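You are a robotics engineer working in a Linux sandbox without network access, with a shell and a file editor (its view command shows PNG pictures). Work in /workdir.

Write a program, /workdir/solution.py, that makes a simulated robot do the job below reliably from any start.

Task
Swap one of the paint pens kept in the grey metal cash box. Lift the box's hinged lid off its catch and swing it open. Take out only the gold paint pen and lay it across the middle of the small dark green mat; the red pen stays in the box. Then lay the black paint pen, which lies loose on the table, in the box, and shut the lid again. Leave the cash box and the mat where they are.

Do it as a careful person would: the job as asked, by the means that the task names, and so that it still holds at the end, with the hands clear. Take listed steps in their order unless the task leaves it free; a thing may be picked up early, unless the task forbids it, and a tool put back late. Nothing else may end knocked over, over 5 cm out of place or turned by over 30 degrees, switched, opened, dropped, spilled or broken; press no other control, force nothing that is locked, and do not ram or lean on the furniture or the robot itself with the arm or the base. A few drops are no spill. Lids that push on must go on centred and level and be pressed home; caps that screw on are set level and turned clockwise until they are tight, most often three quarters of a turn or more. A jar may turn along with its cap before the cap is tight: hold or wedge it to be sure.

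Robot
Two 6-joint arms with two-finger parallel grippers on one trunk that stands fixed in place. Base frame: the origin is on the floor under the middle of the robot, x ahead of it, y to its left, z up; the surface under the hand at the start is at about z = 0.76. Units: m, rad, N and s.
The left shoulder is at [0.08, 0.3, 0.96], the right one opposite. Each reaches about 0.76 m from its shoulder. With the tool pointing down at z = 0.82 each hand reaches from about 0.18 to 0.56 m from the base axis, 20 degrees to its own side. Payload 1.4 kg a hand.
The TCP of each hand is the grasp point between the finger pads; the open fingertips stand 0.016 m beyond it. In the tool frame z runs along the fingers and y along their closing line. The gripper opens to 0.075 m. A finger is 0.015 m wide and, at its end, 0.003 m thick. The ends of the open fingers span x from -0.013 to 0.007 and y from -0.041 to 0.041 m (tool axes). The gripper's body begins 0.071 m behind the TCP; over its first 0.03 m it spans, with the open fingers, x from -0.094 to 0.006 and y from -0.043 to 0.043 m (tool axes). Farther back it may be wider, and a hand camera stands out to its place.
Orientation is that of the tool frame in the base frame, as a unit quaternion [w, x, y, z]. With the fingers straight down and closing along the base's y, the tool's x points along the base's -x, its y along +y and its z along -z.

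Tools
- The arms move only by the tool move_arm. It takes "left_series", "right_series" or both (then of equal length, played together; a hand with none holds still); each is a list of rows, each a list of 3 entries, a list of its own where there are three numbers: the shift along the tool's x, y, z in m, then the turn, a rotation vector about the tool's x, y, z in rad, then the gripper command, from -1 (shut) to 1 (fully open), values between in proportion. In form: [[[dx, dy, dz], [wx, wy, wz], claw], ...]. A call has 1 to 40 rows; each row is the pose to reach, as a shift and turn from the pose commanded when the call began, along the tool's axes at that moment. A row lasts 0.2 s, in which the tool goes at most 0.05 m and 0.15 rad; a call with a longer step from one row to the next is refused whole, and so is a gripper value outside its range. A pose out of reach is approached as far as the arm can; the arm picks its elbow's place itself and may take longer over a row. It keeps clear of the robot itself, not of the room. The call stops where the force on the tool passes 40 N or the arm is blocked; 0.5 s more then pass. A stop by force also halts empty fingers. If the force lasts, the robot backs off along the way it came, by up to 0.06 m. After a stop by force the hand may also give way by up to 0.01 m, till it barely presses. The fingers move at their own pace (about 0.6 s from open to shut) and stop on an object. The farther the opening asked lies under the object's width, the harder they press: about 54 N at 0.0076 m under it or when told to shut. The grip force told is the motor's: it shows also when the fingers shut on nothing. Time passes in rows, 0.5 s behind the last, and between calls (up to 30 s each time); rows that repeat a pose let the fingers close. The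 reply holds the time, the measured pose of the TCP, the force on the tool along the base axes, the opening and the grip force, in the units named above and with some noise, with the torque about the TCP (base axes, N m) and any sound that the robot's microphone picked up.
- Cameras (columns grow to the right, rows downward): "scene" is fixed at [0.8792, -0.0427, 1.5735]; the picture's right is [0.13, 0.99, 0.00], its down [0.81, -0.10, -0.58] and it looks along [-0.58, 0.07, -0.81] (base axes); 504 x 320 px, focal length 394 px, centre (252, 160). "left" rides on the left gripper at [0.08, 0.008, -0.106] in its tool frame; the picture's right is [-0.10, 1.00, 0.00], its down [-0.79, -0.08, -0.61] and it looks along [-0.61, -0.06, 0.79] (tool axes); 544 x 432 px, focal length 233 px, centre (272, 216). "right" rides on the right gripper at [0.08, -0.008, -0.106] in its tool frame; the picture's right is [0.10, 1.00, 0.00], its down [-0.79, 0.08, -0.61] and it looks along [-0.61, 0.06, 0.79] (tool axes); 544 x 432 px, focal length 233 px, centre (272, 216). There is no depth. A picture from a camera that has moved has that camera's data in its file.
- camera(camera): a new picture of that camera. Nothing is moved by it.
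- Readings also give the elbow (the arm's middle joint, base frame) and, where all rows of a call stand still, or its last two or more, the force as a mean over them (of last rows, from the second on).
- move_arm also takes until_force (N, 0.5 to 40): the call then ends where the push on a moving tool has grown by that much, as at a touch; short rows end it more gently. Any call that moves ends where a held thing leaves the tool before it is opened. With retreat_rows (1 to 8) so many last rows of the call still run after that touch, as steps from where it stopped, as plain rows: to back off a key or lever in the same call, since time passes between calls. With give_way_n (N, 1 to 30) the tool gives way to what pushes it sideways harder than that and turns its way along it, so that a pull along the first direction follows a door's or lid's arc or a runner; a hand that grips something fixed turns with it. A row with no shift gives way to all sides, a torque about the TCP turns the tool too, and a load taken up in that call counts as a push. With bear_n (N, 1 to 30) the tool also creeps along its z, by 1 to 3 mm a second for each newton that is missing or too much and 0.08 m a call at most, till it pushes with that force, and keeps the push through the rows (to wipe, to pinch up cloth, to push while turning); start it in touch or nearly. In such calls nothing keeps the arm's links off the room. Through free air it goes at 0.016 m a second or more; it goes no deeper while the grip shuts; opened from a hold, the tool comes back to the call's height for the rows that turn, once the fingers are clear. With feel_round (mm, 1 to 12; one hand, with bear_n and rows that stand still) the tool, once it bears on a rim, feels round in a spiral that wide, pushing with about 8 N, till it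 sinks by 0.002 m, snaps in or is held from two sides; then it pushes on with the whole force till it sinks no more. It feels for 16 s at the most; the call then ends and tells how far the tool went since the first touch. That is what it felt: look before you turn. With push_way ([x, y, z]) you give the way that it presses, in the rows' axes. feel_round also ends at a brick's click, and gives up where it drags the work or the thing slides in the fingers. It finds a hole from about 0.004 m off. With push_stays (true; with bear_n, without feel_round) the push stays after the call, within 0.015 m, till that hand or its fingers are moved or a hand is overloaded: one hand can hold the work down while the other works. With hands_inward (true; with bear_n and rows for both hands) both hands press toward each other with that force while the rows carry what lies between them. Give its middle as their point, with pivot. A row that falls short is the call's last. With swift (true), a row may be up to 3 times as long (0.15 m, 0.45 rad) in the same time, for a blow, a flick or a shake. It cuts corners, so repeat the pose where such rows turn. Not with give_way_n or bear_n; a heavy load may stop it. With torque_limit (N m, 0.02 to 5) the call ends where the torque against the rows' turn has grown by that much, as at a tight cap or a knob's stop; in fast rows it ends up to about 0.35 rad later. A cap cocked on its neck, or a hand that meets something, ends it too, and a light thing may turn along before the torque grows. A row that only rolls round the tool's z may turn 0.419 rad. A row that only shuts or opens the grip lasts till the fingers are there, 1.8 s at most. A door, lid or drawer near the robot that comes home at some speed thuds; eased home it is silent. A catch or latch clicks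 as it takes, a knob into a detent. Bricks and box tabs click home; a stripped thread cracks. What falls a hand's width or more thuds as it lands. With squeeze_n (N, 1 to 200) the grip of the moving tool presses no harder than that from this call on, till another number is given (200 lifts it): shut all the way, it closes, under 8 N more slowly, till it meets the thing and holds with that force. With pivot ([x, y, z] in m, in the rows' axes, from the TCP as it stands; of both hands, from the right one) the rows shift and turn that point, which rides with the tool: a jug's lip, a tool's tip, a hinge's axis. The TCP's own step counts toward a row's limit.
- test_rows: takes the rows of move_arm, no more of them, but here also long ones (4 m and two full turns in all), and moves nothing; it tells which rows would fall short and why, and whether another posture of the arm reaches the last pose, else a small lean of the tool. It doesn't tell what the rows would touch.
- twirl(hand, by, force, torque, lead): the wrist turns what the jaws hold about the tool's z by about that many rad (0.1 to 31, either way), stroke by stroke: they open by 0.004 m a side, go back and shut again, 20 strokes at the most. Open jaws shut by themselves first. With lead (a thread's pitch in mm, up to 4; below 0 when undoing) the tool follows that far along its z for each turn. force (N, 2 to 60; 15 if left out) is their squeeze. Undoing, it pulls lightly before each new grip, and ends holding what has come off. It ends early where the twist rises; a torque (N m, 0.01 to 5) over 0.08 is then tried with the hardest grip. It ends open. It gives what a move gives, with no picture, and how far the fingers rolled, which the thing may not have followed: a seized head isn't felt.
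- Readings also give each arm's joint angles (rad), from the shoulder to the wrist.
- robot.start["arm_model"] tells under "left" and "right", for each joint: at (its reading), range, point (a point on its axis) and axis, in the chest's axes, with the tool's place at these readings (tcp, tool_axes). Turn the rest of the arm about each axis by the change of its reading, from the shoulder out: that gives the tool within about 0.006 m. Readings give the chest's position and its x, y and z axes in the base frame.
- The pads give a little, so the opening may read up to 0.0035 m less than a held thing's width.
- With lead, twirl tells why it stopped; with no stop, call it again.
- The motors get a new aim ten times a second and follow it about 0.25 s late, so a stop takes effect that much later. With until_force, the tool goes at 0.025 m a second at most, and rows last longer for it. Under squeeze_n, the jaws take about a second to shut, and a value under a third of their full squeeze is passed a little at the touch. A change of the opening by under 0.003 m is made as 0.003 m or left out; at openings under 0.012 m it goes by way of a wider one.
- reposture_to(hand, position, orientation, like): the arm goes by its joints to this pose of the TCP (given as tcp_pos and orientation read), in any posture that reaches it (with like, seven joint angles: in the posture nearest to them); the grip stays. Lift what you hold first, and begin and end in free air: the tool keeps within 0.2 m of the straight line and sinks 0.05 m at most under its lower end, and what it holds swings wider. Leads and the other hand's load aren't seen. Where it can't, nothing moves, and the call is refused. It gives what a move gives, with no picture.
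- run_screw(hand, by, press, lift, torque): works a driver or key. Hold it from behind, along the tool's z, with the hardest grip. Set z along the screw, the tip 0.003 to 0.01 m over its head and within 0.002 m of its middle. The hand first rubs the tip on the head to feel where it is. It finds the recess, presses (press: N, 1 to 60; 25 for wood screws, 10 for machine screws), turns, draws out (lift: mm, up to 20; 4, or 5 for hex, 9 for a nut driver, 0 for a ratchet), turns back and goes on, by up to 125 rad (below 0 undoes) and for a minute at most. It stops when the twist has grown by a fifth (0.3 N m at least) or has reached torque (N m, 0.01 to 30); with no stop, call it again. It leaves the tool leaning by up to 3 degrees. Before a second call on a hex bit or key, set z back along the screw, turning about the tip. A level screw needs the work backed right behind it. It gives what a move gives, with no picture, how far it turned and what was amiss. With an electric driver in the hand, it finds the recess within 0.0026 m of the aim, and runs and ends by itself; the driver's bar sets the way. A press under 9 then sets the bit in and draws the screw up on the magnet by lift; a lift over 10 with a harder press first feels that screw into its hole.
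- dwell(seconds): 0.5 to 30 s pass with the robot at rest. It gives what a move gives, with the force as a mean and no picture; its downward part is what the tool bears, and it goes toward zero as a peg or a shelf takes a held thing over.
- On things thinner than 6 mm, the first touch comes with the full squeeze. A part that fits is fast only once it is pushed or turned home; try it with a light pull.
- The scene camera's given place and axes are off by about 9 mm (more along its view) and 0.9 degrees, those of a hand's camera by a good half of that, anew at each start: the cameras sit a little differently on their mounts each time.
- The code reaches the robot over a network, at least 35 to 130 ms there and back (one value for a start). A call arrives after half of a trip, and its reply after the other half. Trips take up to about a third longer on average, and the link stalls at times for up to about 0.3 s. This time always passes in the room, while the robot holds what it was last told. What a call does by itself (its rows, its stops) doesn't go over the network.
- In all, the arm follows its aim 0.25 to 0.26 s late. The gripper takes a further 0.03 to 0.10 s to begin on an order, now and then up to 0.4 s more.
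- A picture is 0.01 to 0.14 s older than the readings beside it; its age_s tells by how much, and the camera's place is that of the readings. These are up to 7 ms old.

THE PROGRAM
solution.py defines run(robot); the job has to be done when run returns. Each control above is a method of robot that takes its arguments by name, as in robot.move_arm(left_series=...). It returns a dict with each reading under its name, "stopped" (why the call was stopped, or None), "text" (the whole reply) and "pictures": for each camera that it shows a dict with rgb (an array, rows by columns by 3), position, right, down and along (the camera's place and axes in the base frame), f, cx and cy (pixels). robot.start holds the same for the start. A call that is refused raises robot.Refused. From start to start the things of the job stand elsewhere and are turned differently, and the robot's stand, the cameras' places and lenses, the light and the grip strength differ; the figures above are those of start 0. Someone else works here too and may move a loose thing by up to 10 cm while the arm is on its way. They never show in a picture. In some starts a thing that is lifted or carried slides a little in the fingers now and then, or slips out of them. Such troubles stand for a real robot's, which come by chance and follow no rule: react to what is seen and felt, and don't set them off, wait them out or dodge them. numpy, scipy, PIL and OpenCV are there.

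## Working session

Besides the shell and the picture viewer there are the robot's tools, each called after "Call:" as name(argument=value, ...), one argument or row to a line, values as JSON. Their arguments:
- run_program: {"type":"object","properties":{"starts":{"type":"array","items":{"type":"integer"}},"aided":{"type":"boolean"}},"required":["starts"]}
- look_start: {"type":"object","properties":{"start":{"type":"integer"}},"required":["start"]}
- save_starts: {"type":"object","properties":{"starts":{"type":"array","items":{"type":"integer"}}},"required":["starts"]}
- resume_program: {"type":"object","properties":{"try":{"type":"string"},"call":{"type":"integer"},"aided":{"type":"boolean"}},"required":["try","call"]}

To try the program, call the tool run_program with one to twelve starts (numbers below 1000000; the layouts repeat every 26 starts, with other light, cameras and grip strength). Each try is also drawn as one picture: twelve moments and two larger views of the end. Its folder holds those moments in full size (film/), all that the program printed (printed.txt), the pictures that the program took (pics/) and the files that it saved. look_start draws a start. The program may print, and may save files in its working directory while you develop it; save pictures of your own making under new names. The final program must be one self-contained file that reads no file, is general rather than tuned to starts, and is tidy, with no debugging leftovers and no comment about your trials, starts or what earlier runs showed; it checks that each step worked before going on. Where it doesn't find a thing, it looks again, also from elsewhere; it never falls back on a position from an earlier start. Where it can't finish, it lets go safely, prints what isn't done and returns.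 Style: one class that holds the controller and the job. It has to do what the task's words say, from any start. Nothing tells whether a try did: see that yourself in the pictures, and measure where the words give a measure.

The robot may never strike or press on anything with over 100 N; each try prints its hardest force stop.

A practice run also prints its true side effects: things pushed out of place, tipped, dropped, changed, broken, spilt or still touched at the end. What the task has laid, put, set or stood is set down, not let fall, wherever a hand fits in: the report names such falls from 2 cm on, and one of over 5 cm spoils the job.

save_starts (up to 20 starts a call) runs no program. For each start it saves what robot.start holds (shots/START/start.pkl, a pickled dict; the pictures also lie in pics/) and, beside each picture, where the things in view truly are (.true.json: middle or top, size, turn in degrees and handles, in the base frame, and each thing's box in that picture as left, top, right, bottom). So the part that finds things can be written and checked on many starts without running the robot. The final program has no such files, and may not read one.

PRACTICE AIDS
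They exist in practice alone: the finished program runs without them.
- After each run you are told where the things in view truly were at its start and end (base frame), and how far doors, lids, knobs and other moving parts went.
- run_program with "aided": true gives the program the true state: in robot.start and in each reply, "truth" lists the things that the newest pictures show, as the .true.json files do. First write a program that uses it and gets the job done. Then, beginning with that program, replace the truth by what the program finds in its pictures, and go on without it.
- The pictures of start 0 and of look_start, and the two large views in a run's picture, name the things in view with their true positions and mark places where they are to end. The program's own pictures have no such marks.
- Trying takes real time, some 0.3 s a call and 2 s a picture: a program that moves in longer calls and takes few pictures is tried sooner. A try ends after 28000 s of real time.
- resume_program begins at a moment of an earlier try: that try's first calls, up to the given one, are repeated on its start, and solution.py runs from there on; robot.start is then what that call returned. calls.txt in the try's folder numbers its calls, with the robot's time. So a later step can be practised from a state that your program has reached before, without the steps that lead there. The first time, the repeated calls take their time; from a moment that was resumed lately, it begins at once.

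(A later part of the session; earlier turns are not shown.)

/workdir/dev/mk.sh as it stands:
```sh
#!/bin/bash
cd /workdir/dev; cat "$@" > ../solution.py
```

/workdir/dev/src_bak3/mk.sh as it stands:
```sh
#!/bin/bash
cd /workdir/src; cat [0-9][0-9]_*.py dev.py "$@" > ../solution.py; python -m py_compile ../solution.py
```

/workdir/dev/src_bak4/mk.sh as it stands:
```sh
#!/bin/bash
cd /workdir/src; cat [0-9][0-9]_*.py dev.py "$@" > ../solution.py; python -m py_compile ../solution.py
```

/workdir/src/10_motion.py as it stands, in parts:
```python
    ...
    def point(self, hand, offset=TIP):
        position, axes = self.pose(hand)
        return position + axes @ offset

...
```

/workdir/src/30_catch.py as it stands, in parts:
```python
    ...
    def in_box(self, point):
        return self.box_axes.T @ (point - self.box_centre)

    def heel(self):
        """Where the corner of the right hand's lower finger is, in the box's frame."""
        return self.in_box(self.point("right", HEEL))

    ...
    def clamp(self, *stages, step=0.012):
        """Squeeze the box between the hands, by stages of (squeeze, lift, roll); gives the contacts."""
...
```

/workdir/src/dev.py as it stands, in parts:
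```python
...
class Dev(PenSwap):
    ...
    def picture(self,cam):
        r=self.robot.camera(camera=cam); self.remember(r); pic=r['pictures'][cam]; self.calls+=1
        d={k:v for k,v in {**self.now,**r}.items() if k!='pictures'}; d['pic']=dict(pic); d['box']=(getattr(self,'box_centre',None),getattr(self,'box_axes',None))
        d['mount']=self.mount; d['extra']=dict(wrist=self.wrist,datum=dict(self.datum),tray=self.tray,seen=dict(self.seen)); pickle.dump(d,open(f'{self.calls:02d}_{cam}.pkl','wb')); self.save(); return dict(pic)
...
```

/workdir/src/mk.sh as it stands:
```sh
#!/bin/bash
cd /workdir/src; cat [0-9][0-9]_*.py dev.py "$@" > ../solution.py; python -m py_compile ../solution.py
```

Call:
run_program(
  starts=[53,54,60],
  aided=true,
)

```text
start 53: the program ran to its end; ended at 348 s after 278 calls; force stops 0; side effects: none; picture: runs/065_start53/film.png
truly, at the start (base frame, m): cash box lid middle [0.52, 0.048, 0.836], turned to -0.0 degrees (shut 0.0, open 105.0); paint pen middle [0.486, 0.033, 0.77], turned -90.0 degrees; small craft mat middle [0.491, -0.358, 0.761], turned -77.0 degrees; paint pen middle [0.386, -0.13, 0.766], turned -90.0 degrees; paint pen cap middle [0.333, -0.131, 0.766], turned -90.0 degrees; 35 dollar hang tag middle [0.395, 0.537, 0.76], turned 180.0 degrees; 50 dollar hang tag middle [0.452, 0.537, 0.76], turned -177.0 degrees; 25 dollar hang tag middle [0.338, 0.537, 0.76], turned 177.0 degrees; tape backing middle [0.624, -0.186, 0.76], its own corners [[0.66, -0.166, 0.76], [0.586, -0.17, 0.76], [0.588, -0.206, 0.76], [0.663, -0.202, 0.76]], 100% lying open; cash box middle [0.52, 0.05, 0.786], turned 0.0 degrees; tape backing middle [0.677, -0.293, 0.76], its own corners [[0.68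, -0.266, 0.76], [0.653, -0.28, 0.76], [0.674, -0.319, 0.76], [0.701, -0.305, 0.76]], 100% lying open; ribbon offcut middle [0.69, -0.417, 0.762]; packed bath pouf middle [0.696, 0.467, 0.815], turned -86.0 degrees; fern gift bag middle [0.736, 0.451, 0.861]; body mist bottle middle [0.75, 0.409, 0.855], turned -85.0 degrees; bottle cap middle [0.744, 0.484, 0.914], turned -83.0 degrees
truly, at the end (base frame, m): cash box lid middle [0.522, 0.026, 0.836], turned to -0.0 degrees (shut 0.0, open 105.0); paint pen middle [0.491, -0.359, 0.768], turned -75.0 degrees; small craft mat middle [0.491, -0.358, 0.761], turned -77.0 degrees; paint pen cap middle [0.441, -0.373, 0.768], turned -75.0 degrees; 25 dollar hang tag middle [0.338, 0.537, 0.76], turned 177.0 degrees; 35 dollar hang tag middle [0.395, 0.537, 0.76], turned 180.0 degrees; 50 dollar hang tag middle [0.452, 0.537, 0.76], turned -177.0 degrees; water glass middle [0.35, -0.683, 0.813], turned -90.0 degrees; tape backing middle [0.624, -0.186, 0.76], its own corners [[0.66, -0.166, 0.76], [0.586, -0.17, 0.76], [0.588, -0.206, 0.76], [0.663, -0.202, 0.76]], 100% lying open; cash box middle [0.522, 0.028, 0.786], turned 0.0 degrees; tape backing middle [0.677, -0.293, 0.76], its own corners [[0.68, -0.266, 0.76], [0.653, -0.28, 0.76], [0.674, -0.319, 0.76], [0.701, -0.305, 0.76]], 100% lying open; packed bath pouf middle [0.696, 0.467, 0.815], turned -86.0 degrees; ribbon offcut middle [0.69, -0.417, 0.762]
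truly, parts that move: cash box lid turns from 0 (shut) to 105 (open) degrees: -0 at the start, -0 to 105 on the way, -0 at the end
[[0.0, 0.06, 0.0], [0.02, 0.09, 0.0], [-0.09, -0.01, 0.0]]
off FAKE box
8.3 again [-0.001 -0.06   0.   ] R [ -12.  -142.3  111.8] [-0.1 -0.7  0.7] L [-15. 143. 117.] [0. 0. 1.] lid -0.0 box [  1. -69.] moved [0. 0.] 0.0 0
    9.6 ['left hand out of reach, approached as far as the arm can: row 2 (row 2: joint 4 at its end (1 is at the shoulder); short by 0.021 m and 0.0 rad)']
13.8 off realigned left R [-214.9 -499.9  158.6] [-0.2 -0.5 -0.5] L [-225.  215.  156.] [0. 0. 0.] lid -0.0 box [  1. -69.] moved [0. 0.] 0.0 0
20.5 again [ 0.015 -0.     0.   ] R [ -13.3 -142.8  102.7] [-0.4 -1.   1.1] L [-14. 144. 115.] [-0.  0.  1.] lid -0.0 box [  1. -10.] moved [1. 0.] 0.0 0
66.9 again [ 0.013 -0.     0.   ] R [ -13.8 -144.2  102.5] [ 0.1 -0.3  1.4] L [-16. 145. 117.] [ 1. -0.  0.] lid -0.0 box [ 1. -9.] moved [-2.  0.] 1.0 0
186.3 pic 24 spot red None
202.4 grip 0.0115 45.3 [-0.0014 -0.0008  0.0039] pen[487, -4, 10]/-91.0/90 mat[491, -358, 1]/-77.0/0 pen[386, -130, 6]/-90.0/90 pen[537, 27, 10]/-90.0/90
off FAKE mat
239.4 off 0.0040 pen[491, -359, 8]/-75.0/90 mat[491, -358, 1]/-77.0/0 pen[386, -130, 6]/-90.0/90 pen[537, 27, 10]/-90.0/90
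off FAKE black
293.5 grip 0.0131 45.5 [-0.     -0.0001  0.0043] pen[491, -359, 8]/-75.0/90 mat[491, -358, 1]/-77.0/0 pen[386, -130, 6]/-90.0/90 pen[537, 27, 10]/-90.0/90
324.4 off 0.0044 pen[491, -359, 8]/-75.0/90 mat[491, -358, 1]/-77.0/0 pen[502, -9, 10]/-91.0/90 pen[537, 27, 10]/-90.0/90
Stopped: the lid has not come down. Not done: shut the lid
    347.9 ['heard: click']

start 54: the program ran to its end; ended at 287 s after 186 calls; force stops 0; side effects: none; picture: runs/065_start54/film.png
truly, at the start (base frame, m): cash box lid middle [0.52, 0.098, 0.836], turned to -0.0 degrees (shut 0.0, open 105.0); small craft mat middle [0.541, -0.217, 0.761], turned -78.0 degrees; paint pen middle [0.386, -0.08, 0.766], turned -90.0 degrees; paint pen cap middle [0.333, -0.081, 0.766], turned -90.0 degrees; cash box middle [0.52, 0.1, 0.786], turned 0.0 degrees; tape backing middle [0.624, -0.136, 0.76], its own corners [[0.66, -0.116, 0.76], [0.586, -0.12, 0.76], [0.588, -0.156, 0.76], [0.663, -0.152, 0.76]], 100% lying open; tape backing middle [0.677, -0.243, 0.76], its own corners [[0.68, -0.216, 0.76], [0.653, -0.23, 0.76], [0.674, -0.269, 0.76], [0.701, -0.255, 0.76]], 100% lying open; 35 dollar hang tag middle [0.395, 0.587, 0.76], turned 180.0 degrees; 50 dollar hang tag middle [0.452, 0.587, 0.76], turned -177.0 degrees; ribbon offcut middle [0.69, -0.367, 0.762]; water glass middle [0.35, -0.633, 0.813], turned -90.0 degrees; paper scrap middle [0.683, -0.502, 0.761], its own corners [[0.729, -0.466, 0.76], [0.624, -0.5, 0.76], [0.636, -0.538, 0.76], [0.741, -0.504, 0.76]], 100% lying open; packed bath pouf middle [0.696, 0.517, 0.815], turned -86.0 degrees; fern gift bow middle [0.703, 0.491, 0.986], turned -88.0 degrees; body mist bottle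 middle [0.75, 0.459, 0.855], turned -85.0 degrees; fern gift bag middle [0.736, 0.501, 0.861]
truly, at the end (base frame, m): cash box lid middle [0.523, 0.107, 0.836], turned to -0.0 degrees (shut 0.0, open 105.0); paint pen middle [0.548, -0.214, 0.769], turned -78.0 degrees; small craft mat middle [0.541, -0.217, 0.761], turned -78.0 degrees; paint pen cap middle [0.497, -0.226, 0.769], turned -78.0 degrees; 25 dollar hang tag middle [0.338, 0.587, 0.76], turned 177.0 degrees; 35 dollar hang tag middle [0.395, 0.587, 0.76], turned 180.0 degrees; water glass middle [0.35, -0.633, 0.813], turned -90.0 degrees; 50 dollar hang tag middle [0.452, 0.587, 0.76], turned -177.0 degrees; cash box middle [0.522, 0.109, 0.786], turned 2.0 degrees; empty gift bag middle [0.465, -0.715, 0.861]; tape backing middle [0.624, -0.136, 0.76], its own corners [[0.66, -0.116, 0.76], [0.586, -0.12, 0.76], [0.588, -0.156, 0.76], [0.663, -0.152, 0.76]], 100% lying open; tape backing middle [0.677, -0.243, 0.76], its own corners [[0.68, -0.216, 0.76], [0.653, -0.23, 0.76], [0.674, -0.269, 0.76], [0.701, -0.255, 0.76]], 100% lying open; fern gift bow middle [0.703, 0.491, 0.986], turned -88.0 degrees; packed bath pouf middle [0.696, 0.517, 0.815], turned -86.0 degrees
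truly, parts that move: cash box lid turns from 0 (shut) to 105 (open) degrees: -0 at the start, -0 to 105 on the way, -0 at the end
[[0.05, -0.03, 0.0], [0.02, -0.09, 0.0], [0.08, -0.05, 0.0]]
off FAKE box
8.7 again [-0.054  0.026  0.   ] R [ -11.9 -145.5  115.7] [-0.   0.5  0.2] L [-13. 144. 115.] [-0.  0.  0.] lid -0.0 box [-51.  10.] moved [0. 0.] 0.0 0
    9.9 ['left hand out of reach, approached as far as the arm can: row 2 (row 2: joint 4 at its end (1 is at the shoulder); short by 0.019 m and 0.0 rad)']
14.1 off realigned left R [-279.4 -465.1  160.3] [ 0.1 -0.2  0.3] L [-268.  254.  158.] [0. 0. 0.] lid -0.0 box [-51.  10.] moved [0. 0.] 0.0 0
21.2 again [0.001 0.    0.   ] R [ -14.9 -141.8  102.2] [-0.5 -1.8  1.4] L [-13. 143. 115.] [-0.  1.  1.] lid -0.0 box [ 14. -18.] moved [1. 0.] 0.0 0
124.6 grip 0.0133 44.7 [-0.0011  0.0008  0.0056] pen[490, 86, 10]/-92.0/90 mat[541, -217, 1]/-78.0/0 pen[386, -80, 6]/-90.0/90 pen[540, 110, 10]/-88.0/90
off FAKE mat
163.9 off 0.0041 pen[548, -214, 9]/-78.0/89 mat[541, -217, 1]/-78.0/0 pen[386, -80, 6]/-90.0/90 pen[540, 110, 10]/-88.0/90
off FAKE black
214.8 grip 0.0133 43.9 [-0.0013 -0.0012  0.0065] pen[548, -214, 9]/-78.0/89 mat[541, -217, 1]/-78.0/0 pen[386, -81, 6]/-90.0/90 pen[540, 110, 10]/-88.0/90
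245.7 off 0.0042 pen[548, -214, 9]/-78.0/89 mat[541, -217, 1]/-78.0/0 pen[501, 75, 10]/-87.0/90 pen[540, 110, 10]/-88.0/90
262.9 pic 34 spot red None
270.8 handle 0.0078 44.3 R [-16.4 -51.8  93.2] [-0.5 -1.4  1.9] L [ -3.  12. 106.] [ 2. -1. -4.] lid 10.6 box [16.  6.] moved [3. 9.] 2.0 0
    276.6 ['heard: click']
282.6 shut R [ -16.7 -136.4   92.9] [-0.6 -0.7  0.1] L [ -6.   3. 126.] [-1.  0.  2.] lid -0.0 box [15.  6.] moved [2. 9.] 2.0 0
The gold pen lies across the mat, the black pen is in the box and the lid is shut.

start 60: the program ran to its end; ended at 299 s after 234 calls; force stops 0; side effects: none; picture: runs/065_start60/film.png
truly, at the start (base frame, m): cash box lid middle [0.47, 0.098, 0.836], turned to -0.0 degrees (shut 0.0, open 105.0); small craft mat middle [0.474, -0.069, 0.761], turned -46.0 degrees; paint pen middle [0.336, -0.08, 0.766], turned -90.0 degrees; cash box middle [0.47, 0.1, 0.786], turned 0.0 degrees; tape backing middle [0.627, -0.243, 0.76], its own corners [[0.63, -0.216, 0.76], [0.603, -0.23, 0.76], [0.624, -0.269, 0.76], [0.651, -0.255, 0.76]], 100% lying open; tape backing middle [0.574, -0.136, 0.76], its own corners [[0.61, -0.116, 0.76], [0.536, -0.12, 0.76], [0.538, -0.156, 0.76], [0.613, -0.152, 0.76]], 100% lying open; paint pen cap middle [0.283, -0.081, 0.766], turned -90.0 degrees; ribbon offcut middle [0.64, -0.367, 0.762]; 50 dollar hang tag middle [0.402, 0.587, 0.76], turned -177.0 degrees; paper scrap middle [0.633, -0.502, 0.761], its own corners [[0.679, -0.466, 0.76], [0.574, -0.5, 0.76], [0.586, -0.538, 0.76], [0.691, -0.504, 0.76]], 100% lying open; packed bath pouf middle [0.646, 0.517, 0.815], turned -86.0 degrees; fern gift bow middle [0.653, 0.491, 0.986], turned -88.0 degrees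; body mist bottle middle [0.7, 0.459, 0.855], turned -85.0 degrees; fern gift bag middle [0.686, 0.501, 0.861]; water glass middle [0.3, -0.633, 0.813], turned -90.0 degrees; cellophane sleeve middle [0.724, -0.162, 0.76], its own corners [[0.84, -0.147, 0.76], [0.672, -0.058, 0.76], [0.608, -0.177, 0.76], [0.776, -0.266, 0.76]], 100% lying open
truly, at the end (base frame, m): cash box lid middle [0.473, 0.106, 0.836], turned to -0.0 degrees (shut 0.0, open 105.0); paint pen middle [0.479, -0.065, 0.769], turned -46.0 degrees; small craft mat middle [0.474, -0.069, 0.761], turned -46.0 degrees; cash box top [0.473, 0.108, 0.764], turned -3.0 degrees; paint pen cap middle [0.443, -0.102, 0.77], turned -46.0 degrees; water glass middle [0.3, -0.633, 0.813], turned -90.0 degrees; 50 dollar hang tag middle [0.402, 0.587, 0.76], turned -177.0 degrees; cash box middle [0.473, 0.108, 0.786], turned -3.0 degrees; tape backing middle [0.574, -0.136, 0.76], its own corners [[0.61, -0.116, 0.76], [0.536, -0.12, 0.76], [0.538, -0.156, 0.76], [0.613, -0.152, 0.76]], 100% lying open; tape backing middle [0.627, -0.243, 0.76], its own corners [[0.63, -0.216, 0.76], [0.603, -0.23, 0.76], [0.624, -0.269, 0.76], [0.651, -0.255, 0.76]], 100% lying open; ribbon offcut middle [0.64, -0.367, 0.762]; fern gift bow middle [0.653, 0.491, 0.986], turned -88.0 degrees; empty gift bag middle [0.415, -0.715, 0.861]; packed bath pouf middle [0.646, 0.517, 0.815], turned -86.0 degrees; paper scrap middle [0.633, -0.502, 0.761], its own corners [[0.679, -0.466, 0.76], [0.574, -0.5, 0.76], [0.586, -0.538, 0.76], [0.691, -0.504, 0.76]], 100% lying open; fern gift bag middle [0.686, 0.501, 0.861]
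truly, parts that move: cash box lid turns from 0 (shut) to 105 (open) degrees: -0 at the start, -0 to 105 on the way, -0 at the end
[[-0.02, 0.06, 0.0], [0.09, -0.02, 0.0], [0.09, 0.02, 0.0]]
off FAKE box
8.7 again [ 0.019 -0.058  0.   ] R [ -14.  -142.6  103.1] [-0.1 -1.2  1.2] L [-15. 142. 114.] [0. 1. 1.] lid -0.0 box [ 18. -61.] moved [0. 0.] 0.0 0
    10.1 ['left hand out of reach, approached as far as the arm can: row 2 (row 2: joint 4 at its end (1 is at the shoulder); short by 0.008 m and 0.0 rad)']
14.5 off realigned left R [-164.5 -537.1  159.7] [ 0.4 -0.1  0.6] L [-152.  181.  160.] [0. 0. 0.] lid -0.0 box [ 18. -61.] moved [0. 0.] 0.0 0
21.7 again [-0.    -0.001  0.   ] R [ -14.1 -143.2  103.3] [-0.1 -0.9  1.2] L [-15. 143. 115.] [0. 1. 1.] lid -0.0 box [-1. -4.] moved [0. 0.] 0.0 0
127.3 grip 0.0133 47.1 [0.0003 0.0015 0.005 ] pen[440, 92, 10]/-94.0/90 mat[474, -69, 1]/-46.0/0 pen[336, -80, 6]/-90.0/90 pen[490, 111, 10]/-92.0/90
off FAKE mat
165.8 off 0.0035 pen[479, -65, 9]/-46.0/89 mat[474, -69, 1]/-46.0/0 pen[336, -80, 6]/-90.0/90 pen[490, 111, 10]/-92.0/90
off FAKE black
223.2 grip 0.0115 46.6 [-0.     -0.0005  0.0029] pen[479, -65, 9]/-46.0/89 mat[474, -69, 1]/-46.0/0 pen[337, -80, 6]/-89.0/90 pen[490, 111, 10]/-92.0/90
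257.2 off 0.0038 pen[479, -65, 9]/-46.0/89 mat[474, -69, 1]/-46.0/0 pen[468, 81, 10]/-91.0/90 pen[490, 111, 10]/-92.0/90
274.2 pic 34 spot red None
282.4 handle 0.0077 44.2 R [-15.9 -53.6  91. ] [-0.3 -1.1  3.4] L [ -2.  10. 112.] [ 3. -1. -6.] lid 14.4 box [4. 2.] moved [5. 6.] -2.0 0
    288.8 ['heard: click']
294.7 shut R [ -15.7 -137.2   92.1] [-0.6 -1.1 -0.3] L [ -5.  -1. 132.] [-1.  0.  2.] lid -0.0 box [2. 4.] moved [3. 8.] -3.0 0
The gold pen lies across the mat, the black pen is in the box and the lid is shut.
```

```bash
cd /workdir; sed -n 1,110p runs/065_start53/log.txt | cut -c1-190 | grep -v "sink" | awk 'NR>4' | head -110; tail -14 runs/065_start53/log.txt | cut -c1-200; ls runs/065_start53/*.pkl | tail -4
```

```text
13.8 off realigned left R [-214.9 -499.9  158.6] [-0.2 -0.5 -0.5] L [-225.  215.  156.] [0. 0. 0.] lid -0.0 box [  1. -69.] moved [0. 0.] 0.0 0
16.6 level [ 0.1 -0.4  0. ] [ 4.5  3.2 -0.9] [0.522 0.061 0.772] -3.3 [0.522, 0.051, 0.786]
20.5 again [ 0.015 -0.     0.   ] R [ -13.3 -142.8  102.7] [-0.4 -1.   1.1] L [-14. 144. 115.] [-0.  0.  1.] lid -0.0 box [  1. -10.] moved [1. 0.] 0.0 0
25.6 clamp (2.8, 0, 0) R [ -16.9 -113.7   40.2] [-0.7  0.2 -0.4] L [-17. 113.  42.] [ 0. -1.  0.] lid -0.0 box [  1. -10.] moved [1. 0.] 0.0 0
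26.5 clamp (2.8, 0, 0) R [ -18.5 -108.2   41.5] [-0.1  0.6 -0.4] L [-18. 108.  40.] [ 0. -1.  0.] lid -0.0 box [  1. -10.] moved [1. 0.] 0.0 0
27.3 clamp (2.8, 0, 0) R [ -19.8 -101.8   43.6] [ 0.5  0.7 -0.1] L [-20. 102.  38.] [ 0. -1.  0.] lid -0.0 box [  1. -10.] moved [1. 0.] 0.0 0
28.1 clamp (2.8, 0, 0) R [-19.2 -95.9  45.3] [0.8 1.1 0. ] L [-19.  96.  38.] [ 0. -1.  0.] lid -0.0 box [  1. -10.] moved [1. 0.] 0.0 0
28.8 clamp (2.8, 0, 0) R [-18.9 -91.5  46. ] [ 0.9  1.9 -0.1] L [-19.  89.  38.] [ 0. -1.  0.] lid -0.0 box [  1. -10.] moved [1. 0.] 0.0 0
29.6 clamp (2.8, 0, 0) R [-18.9 -90.6  46. ] [ 1.1  3.3 -0.6] L [-18.  84.  38.] [ 0. -1.  0.] lid -0.0 box [  1. -10.] moved [1. 0.] 0.0 0
30.4 clamp (2.8, 0, 0) R [-18.8 -90.5  46. ] [ 1.2  3.7 -0.7] L [-18.  78.  37.] [ 0. -1.  0.] lid -0.0 box [ 2. -9.] moved [2. 1.] 0.0 0
31.2 clamp (2.8, 0, 0) R [-18.7 -90.5  46. ] [ 1.3  3.8 -0.7] L [-19.  74.  37.] [ 0. -1.  0.] lid -0.0 box [ 2. -9.] moved [2. 1.] 0.0 0
32.0 clamp (2.8, 0, 0) R [-18.7 -90.5  45.9] [ 1.3  3.7 -0.7] L [-18.  74.  36.] [-0. -2. -0.] lid -0.0 box [ 2. -9.] moved [2. 1.] 0.0 0
32.8 clamp (5.0, 0, 0) R [-18.8 -89.9  46.1] [ 1.4  5.9 -0.5] L [-19.  73.  37.] [ 0. -5. -1.] lid -0.0 box [ 2. -9.] moved [2. 1.] 0.0 0
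33.8 clamp (0, 0, 0) R [-15.6 -84.2  45. ] [ 0.5  0.  -0.7] L [-17.  83.  37.] [ 0. -1. -0.] lid -0.0 box [ 2. -1.] moved [2. 1.] 1.0 0
35.1 clamp (0, 4.5, 0) R [-14.4 -84.   49.5] [0.4 0.3 2.5] L [-17.  83.  37.] [-0. -0.  0.] lid -0.0 box [ 2. -1.] moved [2. 1.] 1.0 0
35.9 clamp (0, 4.5, 0) R [-13.6 -84.5  54. ] [0.2 0.3 2.3] L [-17.  83.  37.] [-0. -0.  0.] lid -0.0 box [ 2. -1.] moved [2. 1.] 1.0 0
36.7 clamp (0, 4.5, 0) R [-12.9 -84.3  59.5] [0.1 0.2 2.3] L [-16.  83.  37.] [-0. -0.  0.] lid -0.0 box [ 2. -1.] moved [2. 1.] 1.0 0
37.5 clamp (0, 4.5, 0) R [-12.1 -84.6  64.4] [-0.1  0.2  2.3] L [-16.  83.  37.] [-0. -0.  0.] lid -0.0 box [ 2. -1.] moved [2. 1.] 1.0 0
38.4 clamp (0, 4.5, 0) R [-11.4 -85.4  69.1] [0.2 0.7 2.5] L [-16.  83.  37.] [-0. -1.  0.] lid -0.0 box [ 2. -1.] moved [2. 1.] 1.0 0
39.2 clamp (0, 4.5, 0) R [-11.5 -85.5  72.2] [0.  0.6 2.4] L [-16.  83.  37.] [-0. -1.  0.] lid 0.0 box [ 2. -1.] moved [2. 1.] 1.0 0
40.0 clamp (0, 4.5, 0) R [-11.4 -85.7  72.5] [-0.2  0.4  2.7] L [-16.  83.  37.] [-0. -1.  0.] lid 0.0 box [ 2. -1.] moved [2. 1.] 1.0 0
41.3 clamp (7.5, 3.5, 0) R [-12.6 -81.8  72.2] [-0.3  7.6  2. ] L [-18.  82.  37.] [-0. -8. -1.] lid -0.0 box [ 2. -1.] moved [2. 1.] 1.0 0
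42.3 clamp (15.0, 3.5, 0) R [-13.7 -79.3  73.4] [ 0.  14.2  2.8] L [-19.  79.  37.] [ -0. -14.  -2.] lid 0.0 box [ 2. -1.] moved [2. 1.] 1.0 0
44.0 clamp (15, 3, 20) R [-10.2 -73.9  75.6] [ 0.4 14.4  1.8] L [-19.  79.  35.] [  0. -15.  -2.] lid 1.0 box [ 2. -1.] moved [2. 1.] 1.0 0
47.5 clamp (1.0, 4.5, 41) R [ -6.4 -77.9  73.3] [-2.2 -0.5  6.1] L [-16.  82.  35.] [ 0. -2.  1.] lid -0.0 box [-3. -2.] moved [-3.  0.] 1.0 0
48.2 clamp (2.0, 4.5, 41) R [ -5.2 -78.9  78.8] [-1.9  0.9  5.5] L [-16.  82.  35.] [-0. -2.  1.] lid -0.0 box [-3. -2.] moved [-3.  0.] 1.0 0
49.0 clamp (2.0, 4.5, 41) R [ -0.3 -69.2 100.1] [-1.6  0.2  3.4] L [-16.  82.  36.] [-0. -2.  1.] lid -0.0 box [-3. -2.] moved [-3.  0.] 1.0 0
51.0 clamp (2.0, 2.5, 25) R [ -9.6 -55.5 117.1] [-0.7 -0.7  0.5] L [-16.  82.  36.] [-0. -2.  1.] lid -0.0 box [-3. -2.] moved [-3.  0.] 1.0 0
52.8 clamp (1.5, 2.5, 5) R [-15.  -55.9 112.9] [-0.1 -0.5  0.9] L [-16.  82.  36.] [-0. -1.  1.] lid -0.0 box [-3. -2.] moved [-3.  0.] 1.0 0
53.8 clamp (1.0, 0, 5) R [-15.3 -56.8 100.7] [ 0.3 -0.5 -0.9] L [-16.  82.  36.] [ 0. -1.  1.] lid -0.0 box [-3. -2.] moved [-3.  0.] 1.0 0
63.0 level [-0.4  0.3  0. ] [ 5.   3.3 -0.9] [0.519 0.06  0.771] -2.9 [0.519, 0.051, 0.786]
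66.9 again [ 0.013 -0.     0.   ] R [ -13.8 -144.2  102.5] [ 0.1 -0.3  1.4] L [-16. 145. 117.] [ 1. -0.  0.] lid -0.0 box [ 1. -9.] moved [-2.  0.] 1.0 0
71.9 clamp (2.8, 0, 0) R [ -18.7 -113.2   39.8] [-0.5  0.1 -0.1] L [-15. 113.  43.] [ 0. -1.  0.] lid -0.0 box [ 1. -9.] moved [-2.  0.] 1.0 0
72.7 clamp (2.8, 0, 0) R [ -20.6 -107.3   40.7] [0.2 0.5 0.2] L [-16. 108.  41.] [ 1. -1.  0.] lid -0.0 box [ 1. -9.] moved [-2.  0.] 1.0 0
73.5 clamp (2.8, 0, 0) R [ -21.6 -102.7   41.9] [ 0.5  1.2 -0. ] L [-17. 103.  38.] [ 0. -1.  1.] lid -0.0 box [ 1. -9.] moved [-2.  0.] 1.0 0
74.4 clamp (2.8, 0, 0) R [-20.3 -97.   43.9] [ 0.5  1.  -0. ] L [-18.  97.  37.] [-0. -1.  1.] lid -0.0 box [ 1. -9.] moved [-2.  0.] 1.0 0
75.2 clamp (2.8, 0, 0) R [-19.3 -90.9  45.2] [ 0.1  0.6 -0.5] L [-18.  92.  37.] [ 1. -1.  0.] lid -0.0 box [ 1. -9.] moved [-2.  0.] 1.0 0
76.0 clamp (2.8, 0, 0) R [-19.  -89.9  45.2] [ 0.9  3.  -0.4] L [-18.  86.  37.] [-0. -1.  1.] lid -0.0 box [ 1. -9.] moved [-2.  0.] 1.0 0
76.8 clamp (2.8, 0, 0) R [-19.  -89.8  45.2] [ 1.1  3.6 -0.4] L [-17.  81.  38.] [-0. -0.  1.] lid -0.0 box [ 1. -9.] moved [-2.  0.] 1.0 0
77.6 clamp (2.8, 0, 0) R [-18.9 -89.8  45.2] [ 1.1  3.6 -0.4] L [-17.  76.  37.] [-0. -1.  1.] lid -0.0 box [ 1. -9.] moved [-2.  0.] 1.0 0
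78.4 clamp (2.8, 0, 0) R [-18.9 -89.8  45.2] [ 1.1  3.6 -0.4] L [-17.  75.  37.] [ 0. -2. -0.] lid -0.0 box [ 1. -9.] moved [-2.  0.] 1.0 0
79.3 clamp (5.0, 0, 0) R [-19.3 -89.   45.3] [ 1.   5.5 -0.7] L [-16.  74.  36.] [ 0. -5. -1.] lid -0.0 box [ 1. -9.] moved [-2.  0.] 1.0 0
80.4 clamp (0, 0, 0) R [-14.8 -84.5  43.9] [ 0.2 -0.2 -0.1] L [-16.  83.  37.] [ 1. -1. -0.] lid -0.0 box [ 1. -1.] moved [-2.  0.] 1.0 0
81.6 clamp (0, 4.5, 0) R [-13.6 -84.7  49.6] [0.4 0.6 2.6] L [-16.  83.  38.] [ 1. -1. -0.] lid -0.0 box [ 1. -1.] moved [-2.  0.] 1.0 0
82.4 clamp (0, 4.5, 0) R [-13.3 -84.   54.2] [-0.  -0.1  2.8] L [-16.  83.  38.] [ 1. -1. -0.] lid -0.0 box [ 1. -1.] moved [-2.  0.] 1.0 0
83.2 clamp (0, 4.5, 0) R [-12.9 -84.1  58.7] [-0.2 -0.2  2.7] L [-16.  83.  38.] [ 1. -1. -0.] lid -0.0 box [ 1. -1.] moved [-2.  0.] 1.0 0
84.0 clamp (0, 4.5, 0) R [-11.7 -84.8  63.9] [0.1 0.3 3. ] L [-16.  83.  38.] [ 1. -1. -0.] lid -0.0 box [ 2. -1.] moved [-1.  0.] 1.0 0
84.8 clamp (0, 4.5, 0) R [-11.4 -85.1  67.9] [0.1 0.4 3. ] L [-16.  83.  38.] [ 1. -1. -0.] lid -0.0 box [ 2. -0.] moved [-1.  1.] 1.0 0
85.5 clamp (0, 4.5, 0) R [-11.  -85.4  71.6] [-0.1  0.4  2.8] L [-16.  83.  38.] [ 1. -1. -0.] lid 0.0 box [ 2. -0.] moved [-1.  1.] 1.0 0
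86.3 clamp (0, 4.5, 0) R [-11.  -85.3  72.1] [-0.3  0.1  3.1] L [-16.  83.  38.] [ 1. -1. -0.] lid 0.0 box [ 2. -0.] moved [-1.  1.] 1.0 0
87.5 clamp (10.0, 3.5, 0) R [-13.1 -81.1  72.3] [-0.1 10.   2.4] L [-19.  80.  36.] [  1. -10.  -1.] lid 0.0 box [ 2. -0.] moved [-1.  1.] 1.0 0
88.7 clamp (20.0, 3.5, 0) R [-14.1 -77.5  73. ] [-0.5 18.7  2.8] L [-20.  78.  36.] [ -0. -19.  -2.] lid 0.0 box [ 2. -0.] moved [-1.  1.] 1.0 0
90.5 clamp (20, 3, 20) R [-27.7 -43.2  88.8] [-1.7  9.6  3.7] L [-22.  66.  35.] [ -1. -15.  -0.] lid 14.7 box [  1. -13.] moved [ -2. -12.] 1.0 0
91.9 clamp (1.0, 4.5, 20) R [-17.7 -65.4  98.9] [ 1.  -0.8  1.9] L [-19.  73.  37.] [-0.  1.  0.] lid 18.9 box [  0. -32.] moved [ -3. -31.] -1.0 0
92.9 clamp (2.0, 2.5, 25) R [-11.4 -65.4  94.5] [1.1 2.6 0.1] L [-20.  74.  38.] [-1.  1.  1.] lid 18.4 box [  0. -32.] moved [ -3. -31.] -1.0 0
94.7 clamp (1.5, 2.5, 5) R [-16.9 -61.8  99.8] [0.6 1.3 2.7] L [-19.  75.  38.] [-1.  1.  1.] lid 15.1 box [  1. -30.] moved [ -2. -29.] 0.0 0
95.7 clamp (1.0, 0, 5) R [-16.3 -63.7  83.5] [0.4 0.8 1.5] L [-19.  77.  38.] [-0.  1.  0.] lid 9.8 box [  1. -30.] moved [ -2. -29.] 0.0 0
107.7 sweep right 89 R [-14.6 105.2 205.3] [ 0.5  1.1 -0.7] L [-20. 133. 186.] [ 1. -1. -1.] lid 105.0 box [  2. -20.] moved [ -1. -19.] 0.0 0
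110.3 sweep left 116 R [-14.7 105.3 205.6] [ 0.5  1.1 -0.7] L [-20. 172. 172.] [ 0. -0.  0.] lid 105.0 box [  2. -20.] moved [ -1. -19.] 0.0 0
115.9 pic 11 spot red [465.  35. 612.  31.]
115.9 level [ 0.1  0.8 -0. ] [ 5.5  2.8 -0.8] [0.52  0.042 0.767] -4.3 [0.521, 0.032, 0.786]
115.9 pic 12 spot red [460.  35. 599.  30.]
115.9 pic 12 spot gold [409.  17. 547.  14.]
115.9 pic 13 spot black [ 438. -123.  293. -122.]
118.4 pic 14 spot black [ 309. -118.  443. -127.]
118.4 pic 15 spot mat [ 450. -364.  499. -355.]
121.2 pic 16 spot mat [ 462. -369.  512. -361.]
124.5 pic 17 spot red [460.  33. 599.  28.]
124.5 level [-1.   0.2  0. ] [ 6.2  3.4 -0.9] [0.521 0.038 0.759] -4.4 [0.521, 0.032, 0.786]
124.5 pic 18 spot red [460.  31. 600.  27.]
124.5 pic 18 spot gold [409.  14. 547.  10.]
    plan [ 449. -372.  764.] [(-12.0, [10.0, 0.0, 0.0])]
    plan [437.  11. 764.] [(-9.9, [-5.0, 5.0, 0.0])]
126.6 pic 19 spot gold [414.  14. 548.  11.]
126.6 pic 19 spot red [482.  25. 599.  28.]
    plan [444.  10. 764.] [(-10.0, [-4.0, 10.0, 0.0])]
    plan [442. -13. 764.] [(-5.4, [-4.0, 10.0, 0.0])]
146.9 datum 0.0036 pen[486, 2, 10]/-88.0/90 mat[491, -358, 1]/-77.0/0 pen[386, -130, 6]/-90.0/90 pen[536, 23, 10]/-88.0/90
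    plan [444.  10. 764.] [(-10.0, [-4.0, 10.0, 0.0])]
152.2 pic 20 spot gold [424.  16. 552.  13.]
152.2 pic 20 spot red [497.  28. 600.  31.]
    plan [454.  12. 764.] [(-10.0, [-4.0, 10.0, 0.0])]
159.3 pic 21 spot red [463.  42. 604.  31.]
159.3 level [ 1. -0.  0.] [ 5.6  2.6 -0.7] [0.52  0.043 0.763] -4.2 [0.521, 0.032, 0.786]
159.3 pic 22 spot red [460.  44. 600.  32.]
159.3 pic 22 spot gold [409.  18. 547.  14.]
    plan [ 449. -372.  764.] [(-12.0, [10.0, 0.0, 0.0])]
    plan [439.  14. 764.] [(-10.0, [-4.0, 10.0, 0.0])]
161.4 pic 23 spot gold [415.  15. 545.  11.]
161.4 pic 23 spot red [460.  38. 598.  29.]
    plan [441.  11. 764.] [(-9.1, [-5.0, 10.0, 0.0])]
    plan [439. -13. 764.] [(-2.2, [-5.0, 10.0, 0.0])]
321.1 level [ 1.  0. -0.] [ 6.1  3.  -0.9] [0.52  0.042 0.763] -3.6 [0.521, 0.032, 0.786]
321.1 pic 37 spot red [461.  43. 600.  31.]
321.1 pic 37 spot black [422.  11. 564.  -3.]
324.4 pic 38 spot gold [ 416. -380.  547. -354.]
324.4 pic 38 spot mat [ 461. -370.  510. -361.]
324.4 off 0.0044 pen[491, -359, 8]/-75.0/90 mat[491, -358, 1]/-77.0/0 pen[502, -9, 10]/-91.0/90 pen[537, 27, 10]/-90.0/90
327.8 pic 39 spot red [460.  41. 599.  29.]
327.8 level [ 0.6 -0.1  0. ] [ 5.6  2.6 -0.8] [0.52  0.041 0.76 ] -4.4 [0.521, 0.032, 0.786]
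327.8 pic 40 spot red [461.  42. 599.  31.]
338.3 sweep left 68 R [-13.7  42.6 192.2] [0.2 0.5 0.2] L [-24.  62. 194.] [ 3. -2. -2.] lid 76.4 box [  2. -20.] moved [ -1. -19.] 0.0 0
341.9 sweep right 22 R [-16.7 -51.  105.9] [ 0.2 -0.5 -0.1] L [-24.  62. 194.] [ 2. -2. -2.] lid 76.4 box [  2. -20.] moved [ -1. -19.] 0.0 0
341.9 pic 41 spot red [599.  32. 457.  39.]
Stopped: the lid has not come down. Not done: shut the lid
    347.9 ['heard: click']
runs/065_start53/39_right.pkl
runs/065_start53/40_right.pkl
runs/065_start53/41_scene.pkl
runs/065_start53/states.pkl
```

```bash
cd /workdir; grep -n " 8[5-9]\.\| 9[0-6]\." runs/065_start53/calls.txt | cut -c1-120; cat src/emb.py; cat src/t14.py
```

```text
71:71 85.5 s move_arm
72:72 86.3 s move_arm
73:73 87.5 s move_arm
74:74 88.7 s move_arm
75:75 90.5 s move_arm
76:76 91.9 s move_arm
77:77 92.9 s move_arm
78:78 94.7 s move_arm
79:79 95.7 s move_arm
80:80 96.9 s move_arm
import sys,pickle,base64,re
run,call=sys.argv[1],int(sys.argv[2])
S=pickle.load(open(f'/workdir/runs/{run}/states.pkl','rb'))
calls={int(l.split()[0]):float(l.split()[1]) for l in open(f'/workdir/runs/{run}/calls.txt') if l[0].isdigit()}
t=min(S,key=lambda k:abs(k-calls[call])); print('call',call,'clock',calls[call],'state',t,file=sys.stderr)
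d=pickle.loads(S[t]); d['now']={k:v for k,v in d['now'].items() if k!='truth'}
open('/workdir/src/state.txt','w').write('\nSTATE="'+base64.b64encode(pickle.dumps(d)).decode()+'"\n')
def run(robot):
    c=Dev(robot,STATE); c.front[1]+=0.004
    squeeze=22
    wall, back, seat = c.front[1], c.rear[1], c.front[2]
    for share in (0.5, 1.0):
        front, rear = c.clamp((share * squeeze, 3.5, 0))
        flex = (front[1] - c.front[1] + c.rear[1] - rear[1]) / 2
        c.front[1] += flex
        c.rear[1] -= flex
    for st in [(squeeze,3,10),(squeeze,3,20),(squeeze,3,25),(squeeze,3,30),(.9*squeeze,3,35),(.6*squeeze,3.5,41),(4.5,4.5,41)]:
        c.clamp(st); 
        if st[2]<41: c.picture('right')
```

```bash
cd /workdir/src; python emb.py 065_start53 74; cat > t18.py <<'EOF'
def run(robot):
    c=Dev(robot,STATE)
    front,rear=c.heel(),c.in_box(c.point('left')); flex=(front[1]-c.front[1]+c.rear[1]-rear[1])/2; c.front[1]+=flex; c.rear[1]-=flex
    c.clamp((20,3,10),(20,3,20)); c.picture('scene'); c.picture('right')
    c.front[1:]=c.heel()[1:]
    c.clamp((1.0,3.0,20),step=0.03); c.picture('scene')
    for k in range(5):
        c.front[1]-=0.006; c.clamp((1.0,3.0,20))
    c.picture('scene'); c.picture('right')
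EOF
./mk.sh state.txt t18.py
```

```text
call 74 clock 88.7 state 88.7
```

Call:
resume_program(
  try="065_start53",
  call=74,
  aided=true,
)

```text
start 53: the program ran to its end; ended at 96 s after 12 calls; force stops 0; side effects: cash box is still touched; cash box lid is still touched; picture: runs/066_start53/film.png
truly, at the start (base frame, m): cash box lid middle [0.52, 0.048, 0.836], turned to -0.0 degrees (shut 0.0, open 105.0); paint pen middle [0.486, 0.033, 0.77], turned -90.0 degrees; small craft mat middle [0.491, -0.358, 0.761], turned -77.0 degrees; paint pen middle [0.386, -0.13, 0.766], turned -90.0 degrees; paint pen cap middle [0.333, -0.131, 0.766], turned -90.0 degrees; 35 dollar hang tag middle [0.395, 0.537, 0.76], turned 180.0 degrees; 50 dollar hang tag middle [0.452, 0.537, 0.76], turned -177.0 degrees; 25 dollar hang tag middle [0.338, 0.537, 0.76], turned 177.0 degrees; tape backing middle [0.624, -0.186, 0.76], its own corners [[0.66, -0.166, 0.76], [0.586, -0.17, 0.76], [0.588, -0.206, 0.76], [0.663, -0.202, 0.76]], 100% lying open; cash box middle [0.52, 0.05, 0.786], turned 0.0 degrees; tape backing middle [0.677, -0.293, 0.76], its own corners [[0.68, -0.266, 0.76], [0.653, -0.28, 0.76], [0.674, -0.319, 0.76], [0.701, -0.305, 0.76]], 100% lying open; ribbon offcut middle [0.69, -0.417, 0.762]; packed bath pouf middle [0.696, 0.467, 0.815], turned -86.0 degrees; fern gift bag middle [0.736, 0.451, 0.861]; body mist bottle middle [0.75, 0.409, 0.855], turned -85.0 degrees; bottle cap middle [0.744, 0.484, 0.914], turned -83.0 degrees
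truly, at the end (base frame, m): cash box lid middle [0.521, 0.049, 0.844], turned to 4.9 degrees (shut 0.0, open 105.0); paint pen middle [0.487, 0.029, 0.77], turned -89.0 degrees; small craft mat middle [0.491, -0.358, 0.761], turned -77.0 degrees; cash box top [0.521, 0.049, 0.764], turned 1.0 degrees; cash box middle [0.521, 0.049, 0.786], turned 1.0 degrees; paint pen cap middle [0.484, 0.046, 0.77], turned -89.0 degrees; paint pen middle [0.536, 0.048, 0.77], turned -89.0 degrees; paint pen cap middle [0.435, 0.027, 0.77], turned -89.0 degrees; tape backing middle [0.624, -0.186, 0.76], its own corners [[0.66, -0.166, 0.76], [0.586, -0.17, 0.76], [0.588, -0.206, 0.76], [0.663, -0.202, 0.76]], 100% lying open; tape roll middle [0.711, -0.08, 0.769], turned -90.0 degrees; 25 dollar price card middle [0.75, -0.023, 0.761], its own corners [[0.743, 0.027, 0.76], [0.71, -0.055, 0.76], [0.757, -0.074, 0.76], [0.791, 0.008, 0.76]], 100% lying open; 35 dollar price card middle [0.755, -0.028, 0.762], its own corners [[0.743, 0.021, 0.761], [0.719, -0.064, 0.761], [0.768, -0.078, 0.76], [0.792, 0.007, 0.761]], 100% lying open; tape backing middle [0.677, -0.293, 0.76], its own corners [[0.68, -0.266, 0.76], [0.653, -0.28, 0.76], [0.674, -0.319, 0.76], [0.701, -0.305, 0.76]], 100% lying open; leaflet middle [0.776, -0.196, 0.761], its own corners [[0.866, -0.177, 0.76], [0.728, -0.118, 0.76], [0.687, -0.215, 0.76], [0.824, -0.274, 0.76]], 100% lying open; leaflet middle [0.778, -0.2, 0.762], its own corners [[0.869, -0.189, 0.761], [0.737, -0.118, 0.761], [0.687, -0.211, 0.761], [0.819, -0.282, 0.761]], 100% lying open; cellophane sleeve middle [0.774, -0.212, 0.76], its own corners [[0.89, -0.197, 0.76], [0.722, -0.108, 0.76], [0.658, -0.227, 0.76], [0.826, -0.316, 0.76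]], 100% lying open
truly, parts that move: cash box lid turns from 0 (shut) to 105 (open) degrees: -0 at the start, -0 to 7.1 on the way, 4.9 at the end
90.6 clamp (20, 3, 20) R [-14.4 -63.8  82.9] [-0.3 16.9  2.6] L [-19.  75.  35.] [ -0. -19.  -2.] lid 6.2 box [ 2. -3.] moved [-1. -2.] 2.0 0
92.2 clamp (1.0, 3.0, 20) R [-11.1 -69.2  80.7] [0.6 3.3 1.2] L [-17.  80.  34.] [ 0. -1.  1.] lid 6.0 box [ 2. -3.] moved [-1. -2.] 2.0 0
93.1 clamp (1.0, 3.0, 20) R [-10.8 -70.2  81. ] [-0.4  0.9  2.9] L [-17.  80.  35.] [ 0. -1.  1.] lid 6.0 box [ 2. -3.] moved [-1. -2.] 2.0 0
93.9 clamp (1.0, 3.0, 20) R [-10.2 -71.7  83.1] [-1.  -0.9  3.5] L [-17.  80.  35.] [ 0. -1.  1.] lid 6.8 box [ 2. -3.] moved [-1. -2.] 2.0 0
94.7 clamp (1.0, 3.0, 20) R [-10.4 -75.2  85.1] [-1.  -1.5  3.4] L [-17.  80.  35.] [-0. -1.  1.] lid 7.1 box [ 2. -3.] moved [-1. -2.] 2.0 0
95.5 clamp (1.0, 3.0, 20) R [-11.3 -81.3  84.6] [-0.7 -1.2  2.8] L [-17.  80.  35.] [ 0. -1.  1.] lid 5.9 box [ 2. -3.] moved [-1. -2.] 1.0 0
96.2 clamp (1.0, 3.0, 20) R [-11.  -87.3  85.3] [-0.8 -1.3  3.1] L [-17.  80.  35.] [ 1. -2.  1.] lid 4.9 box [ 2. -3.] moved [-1. -2.] 1.0 0
```

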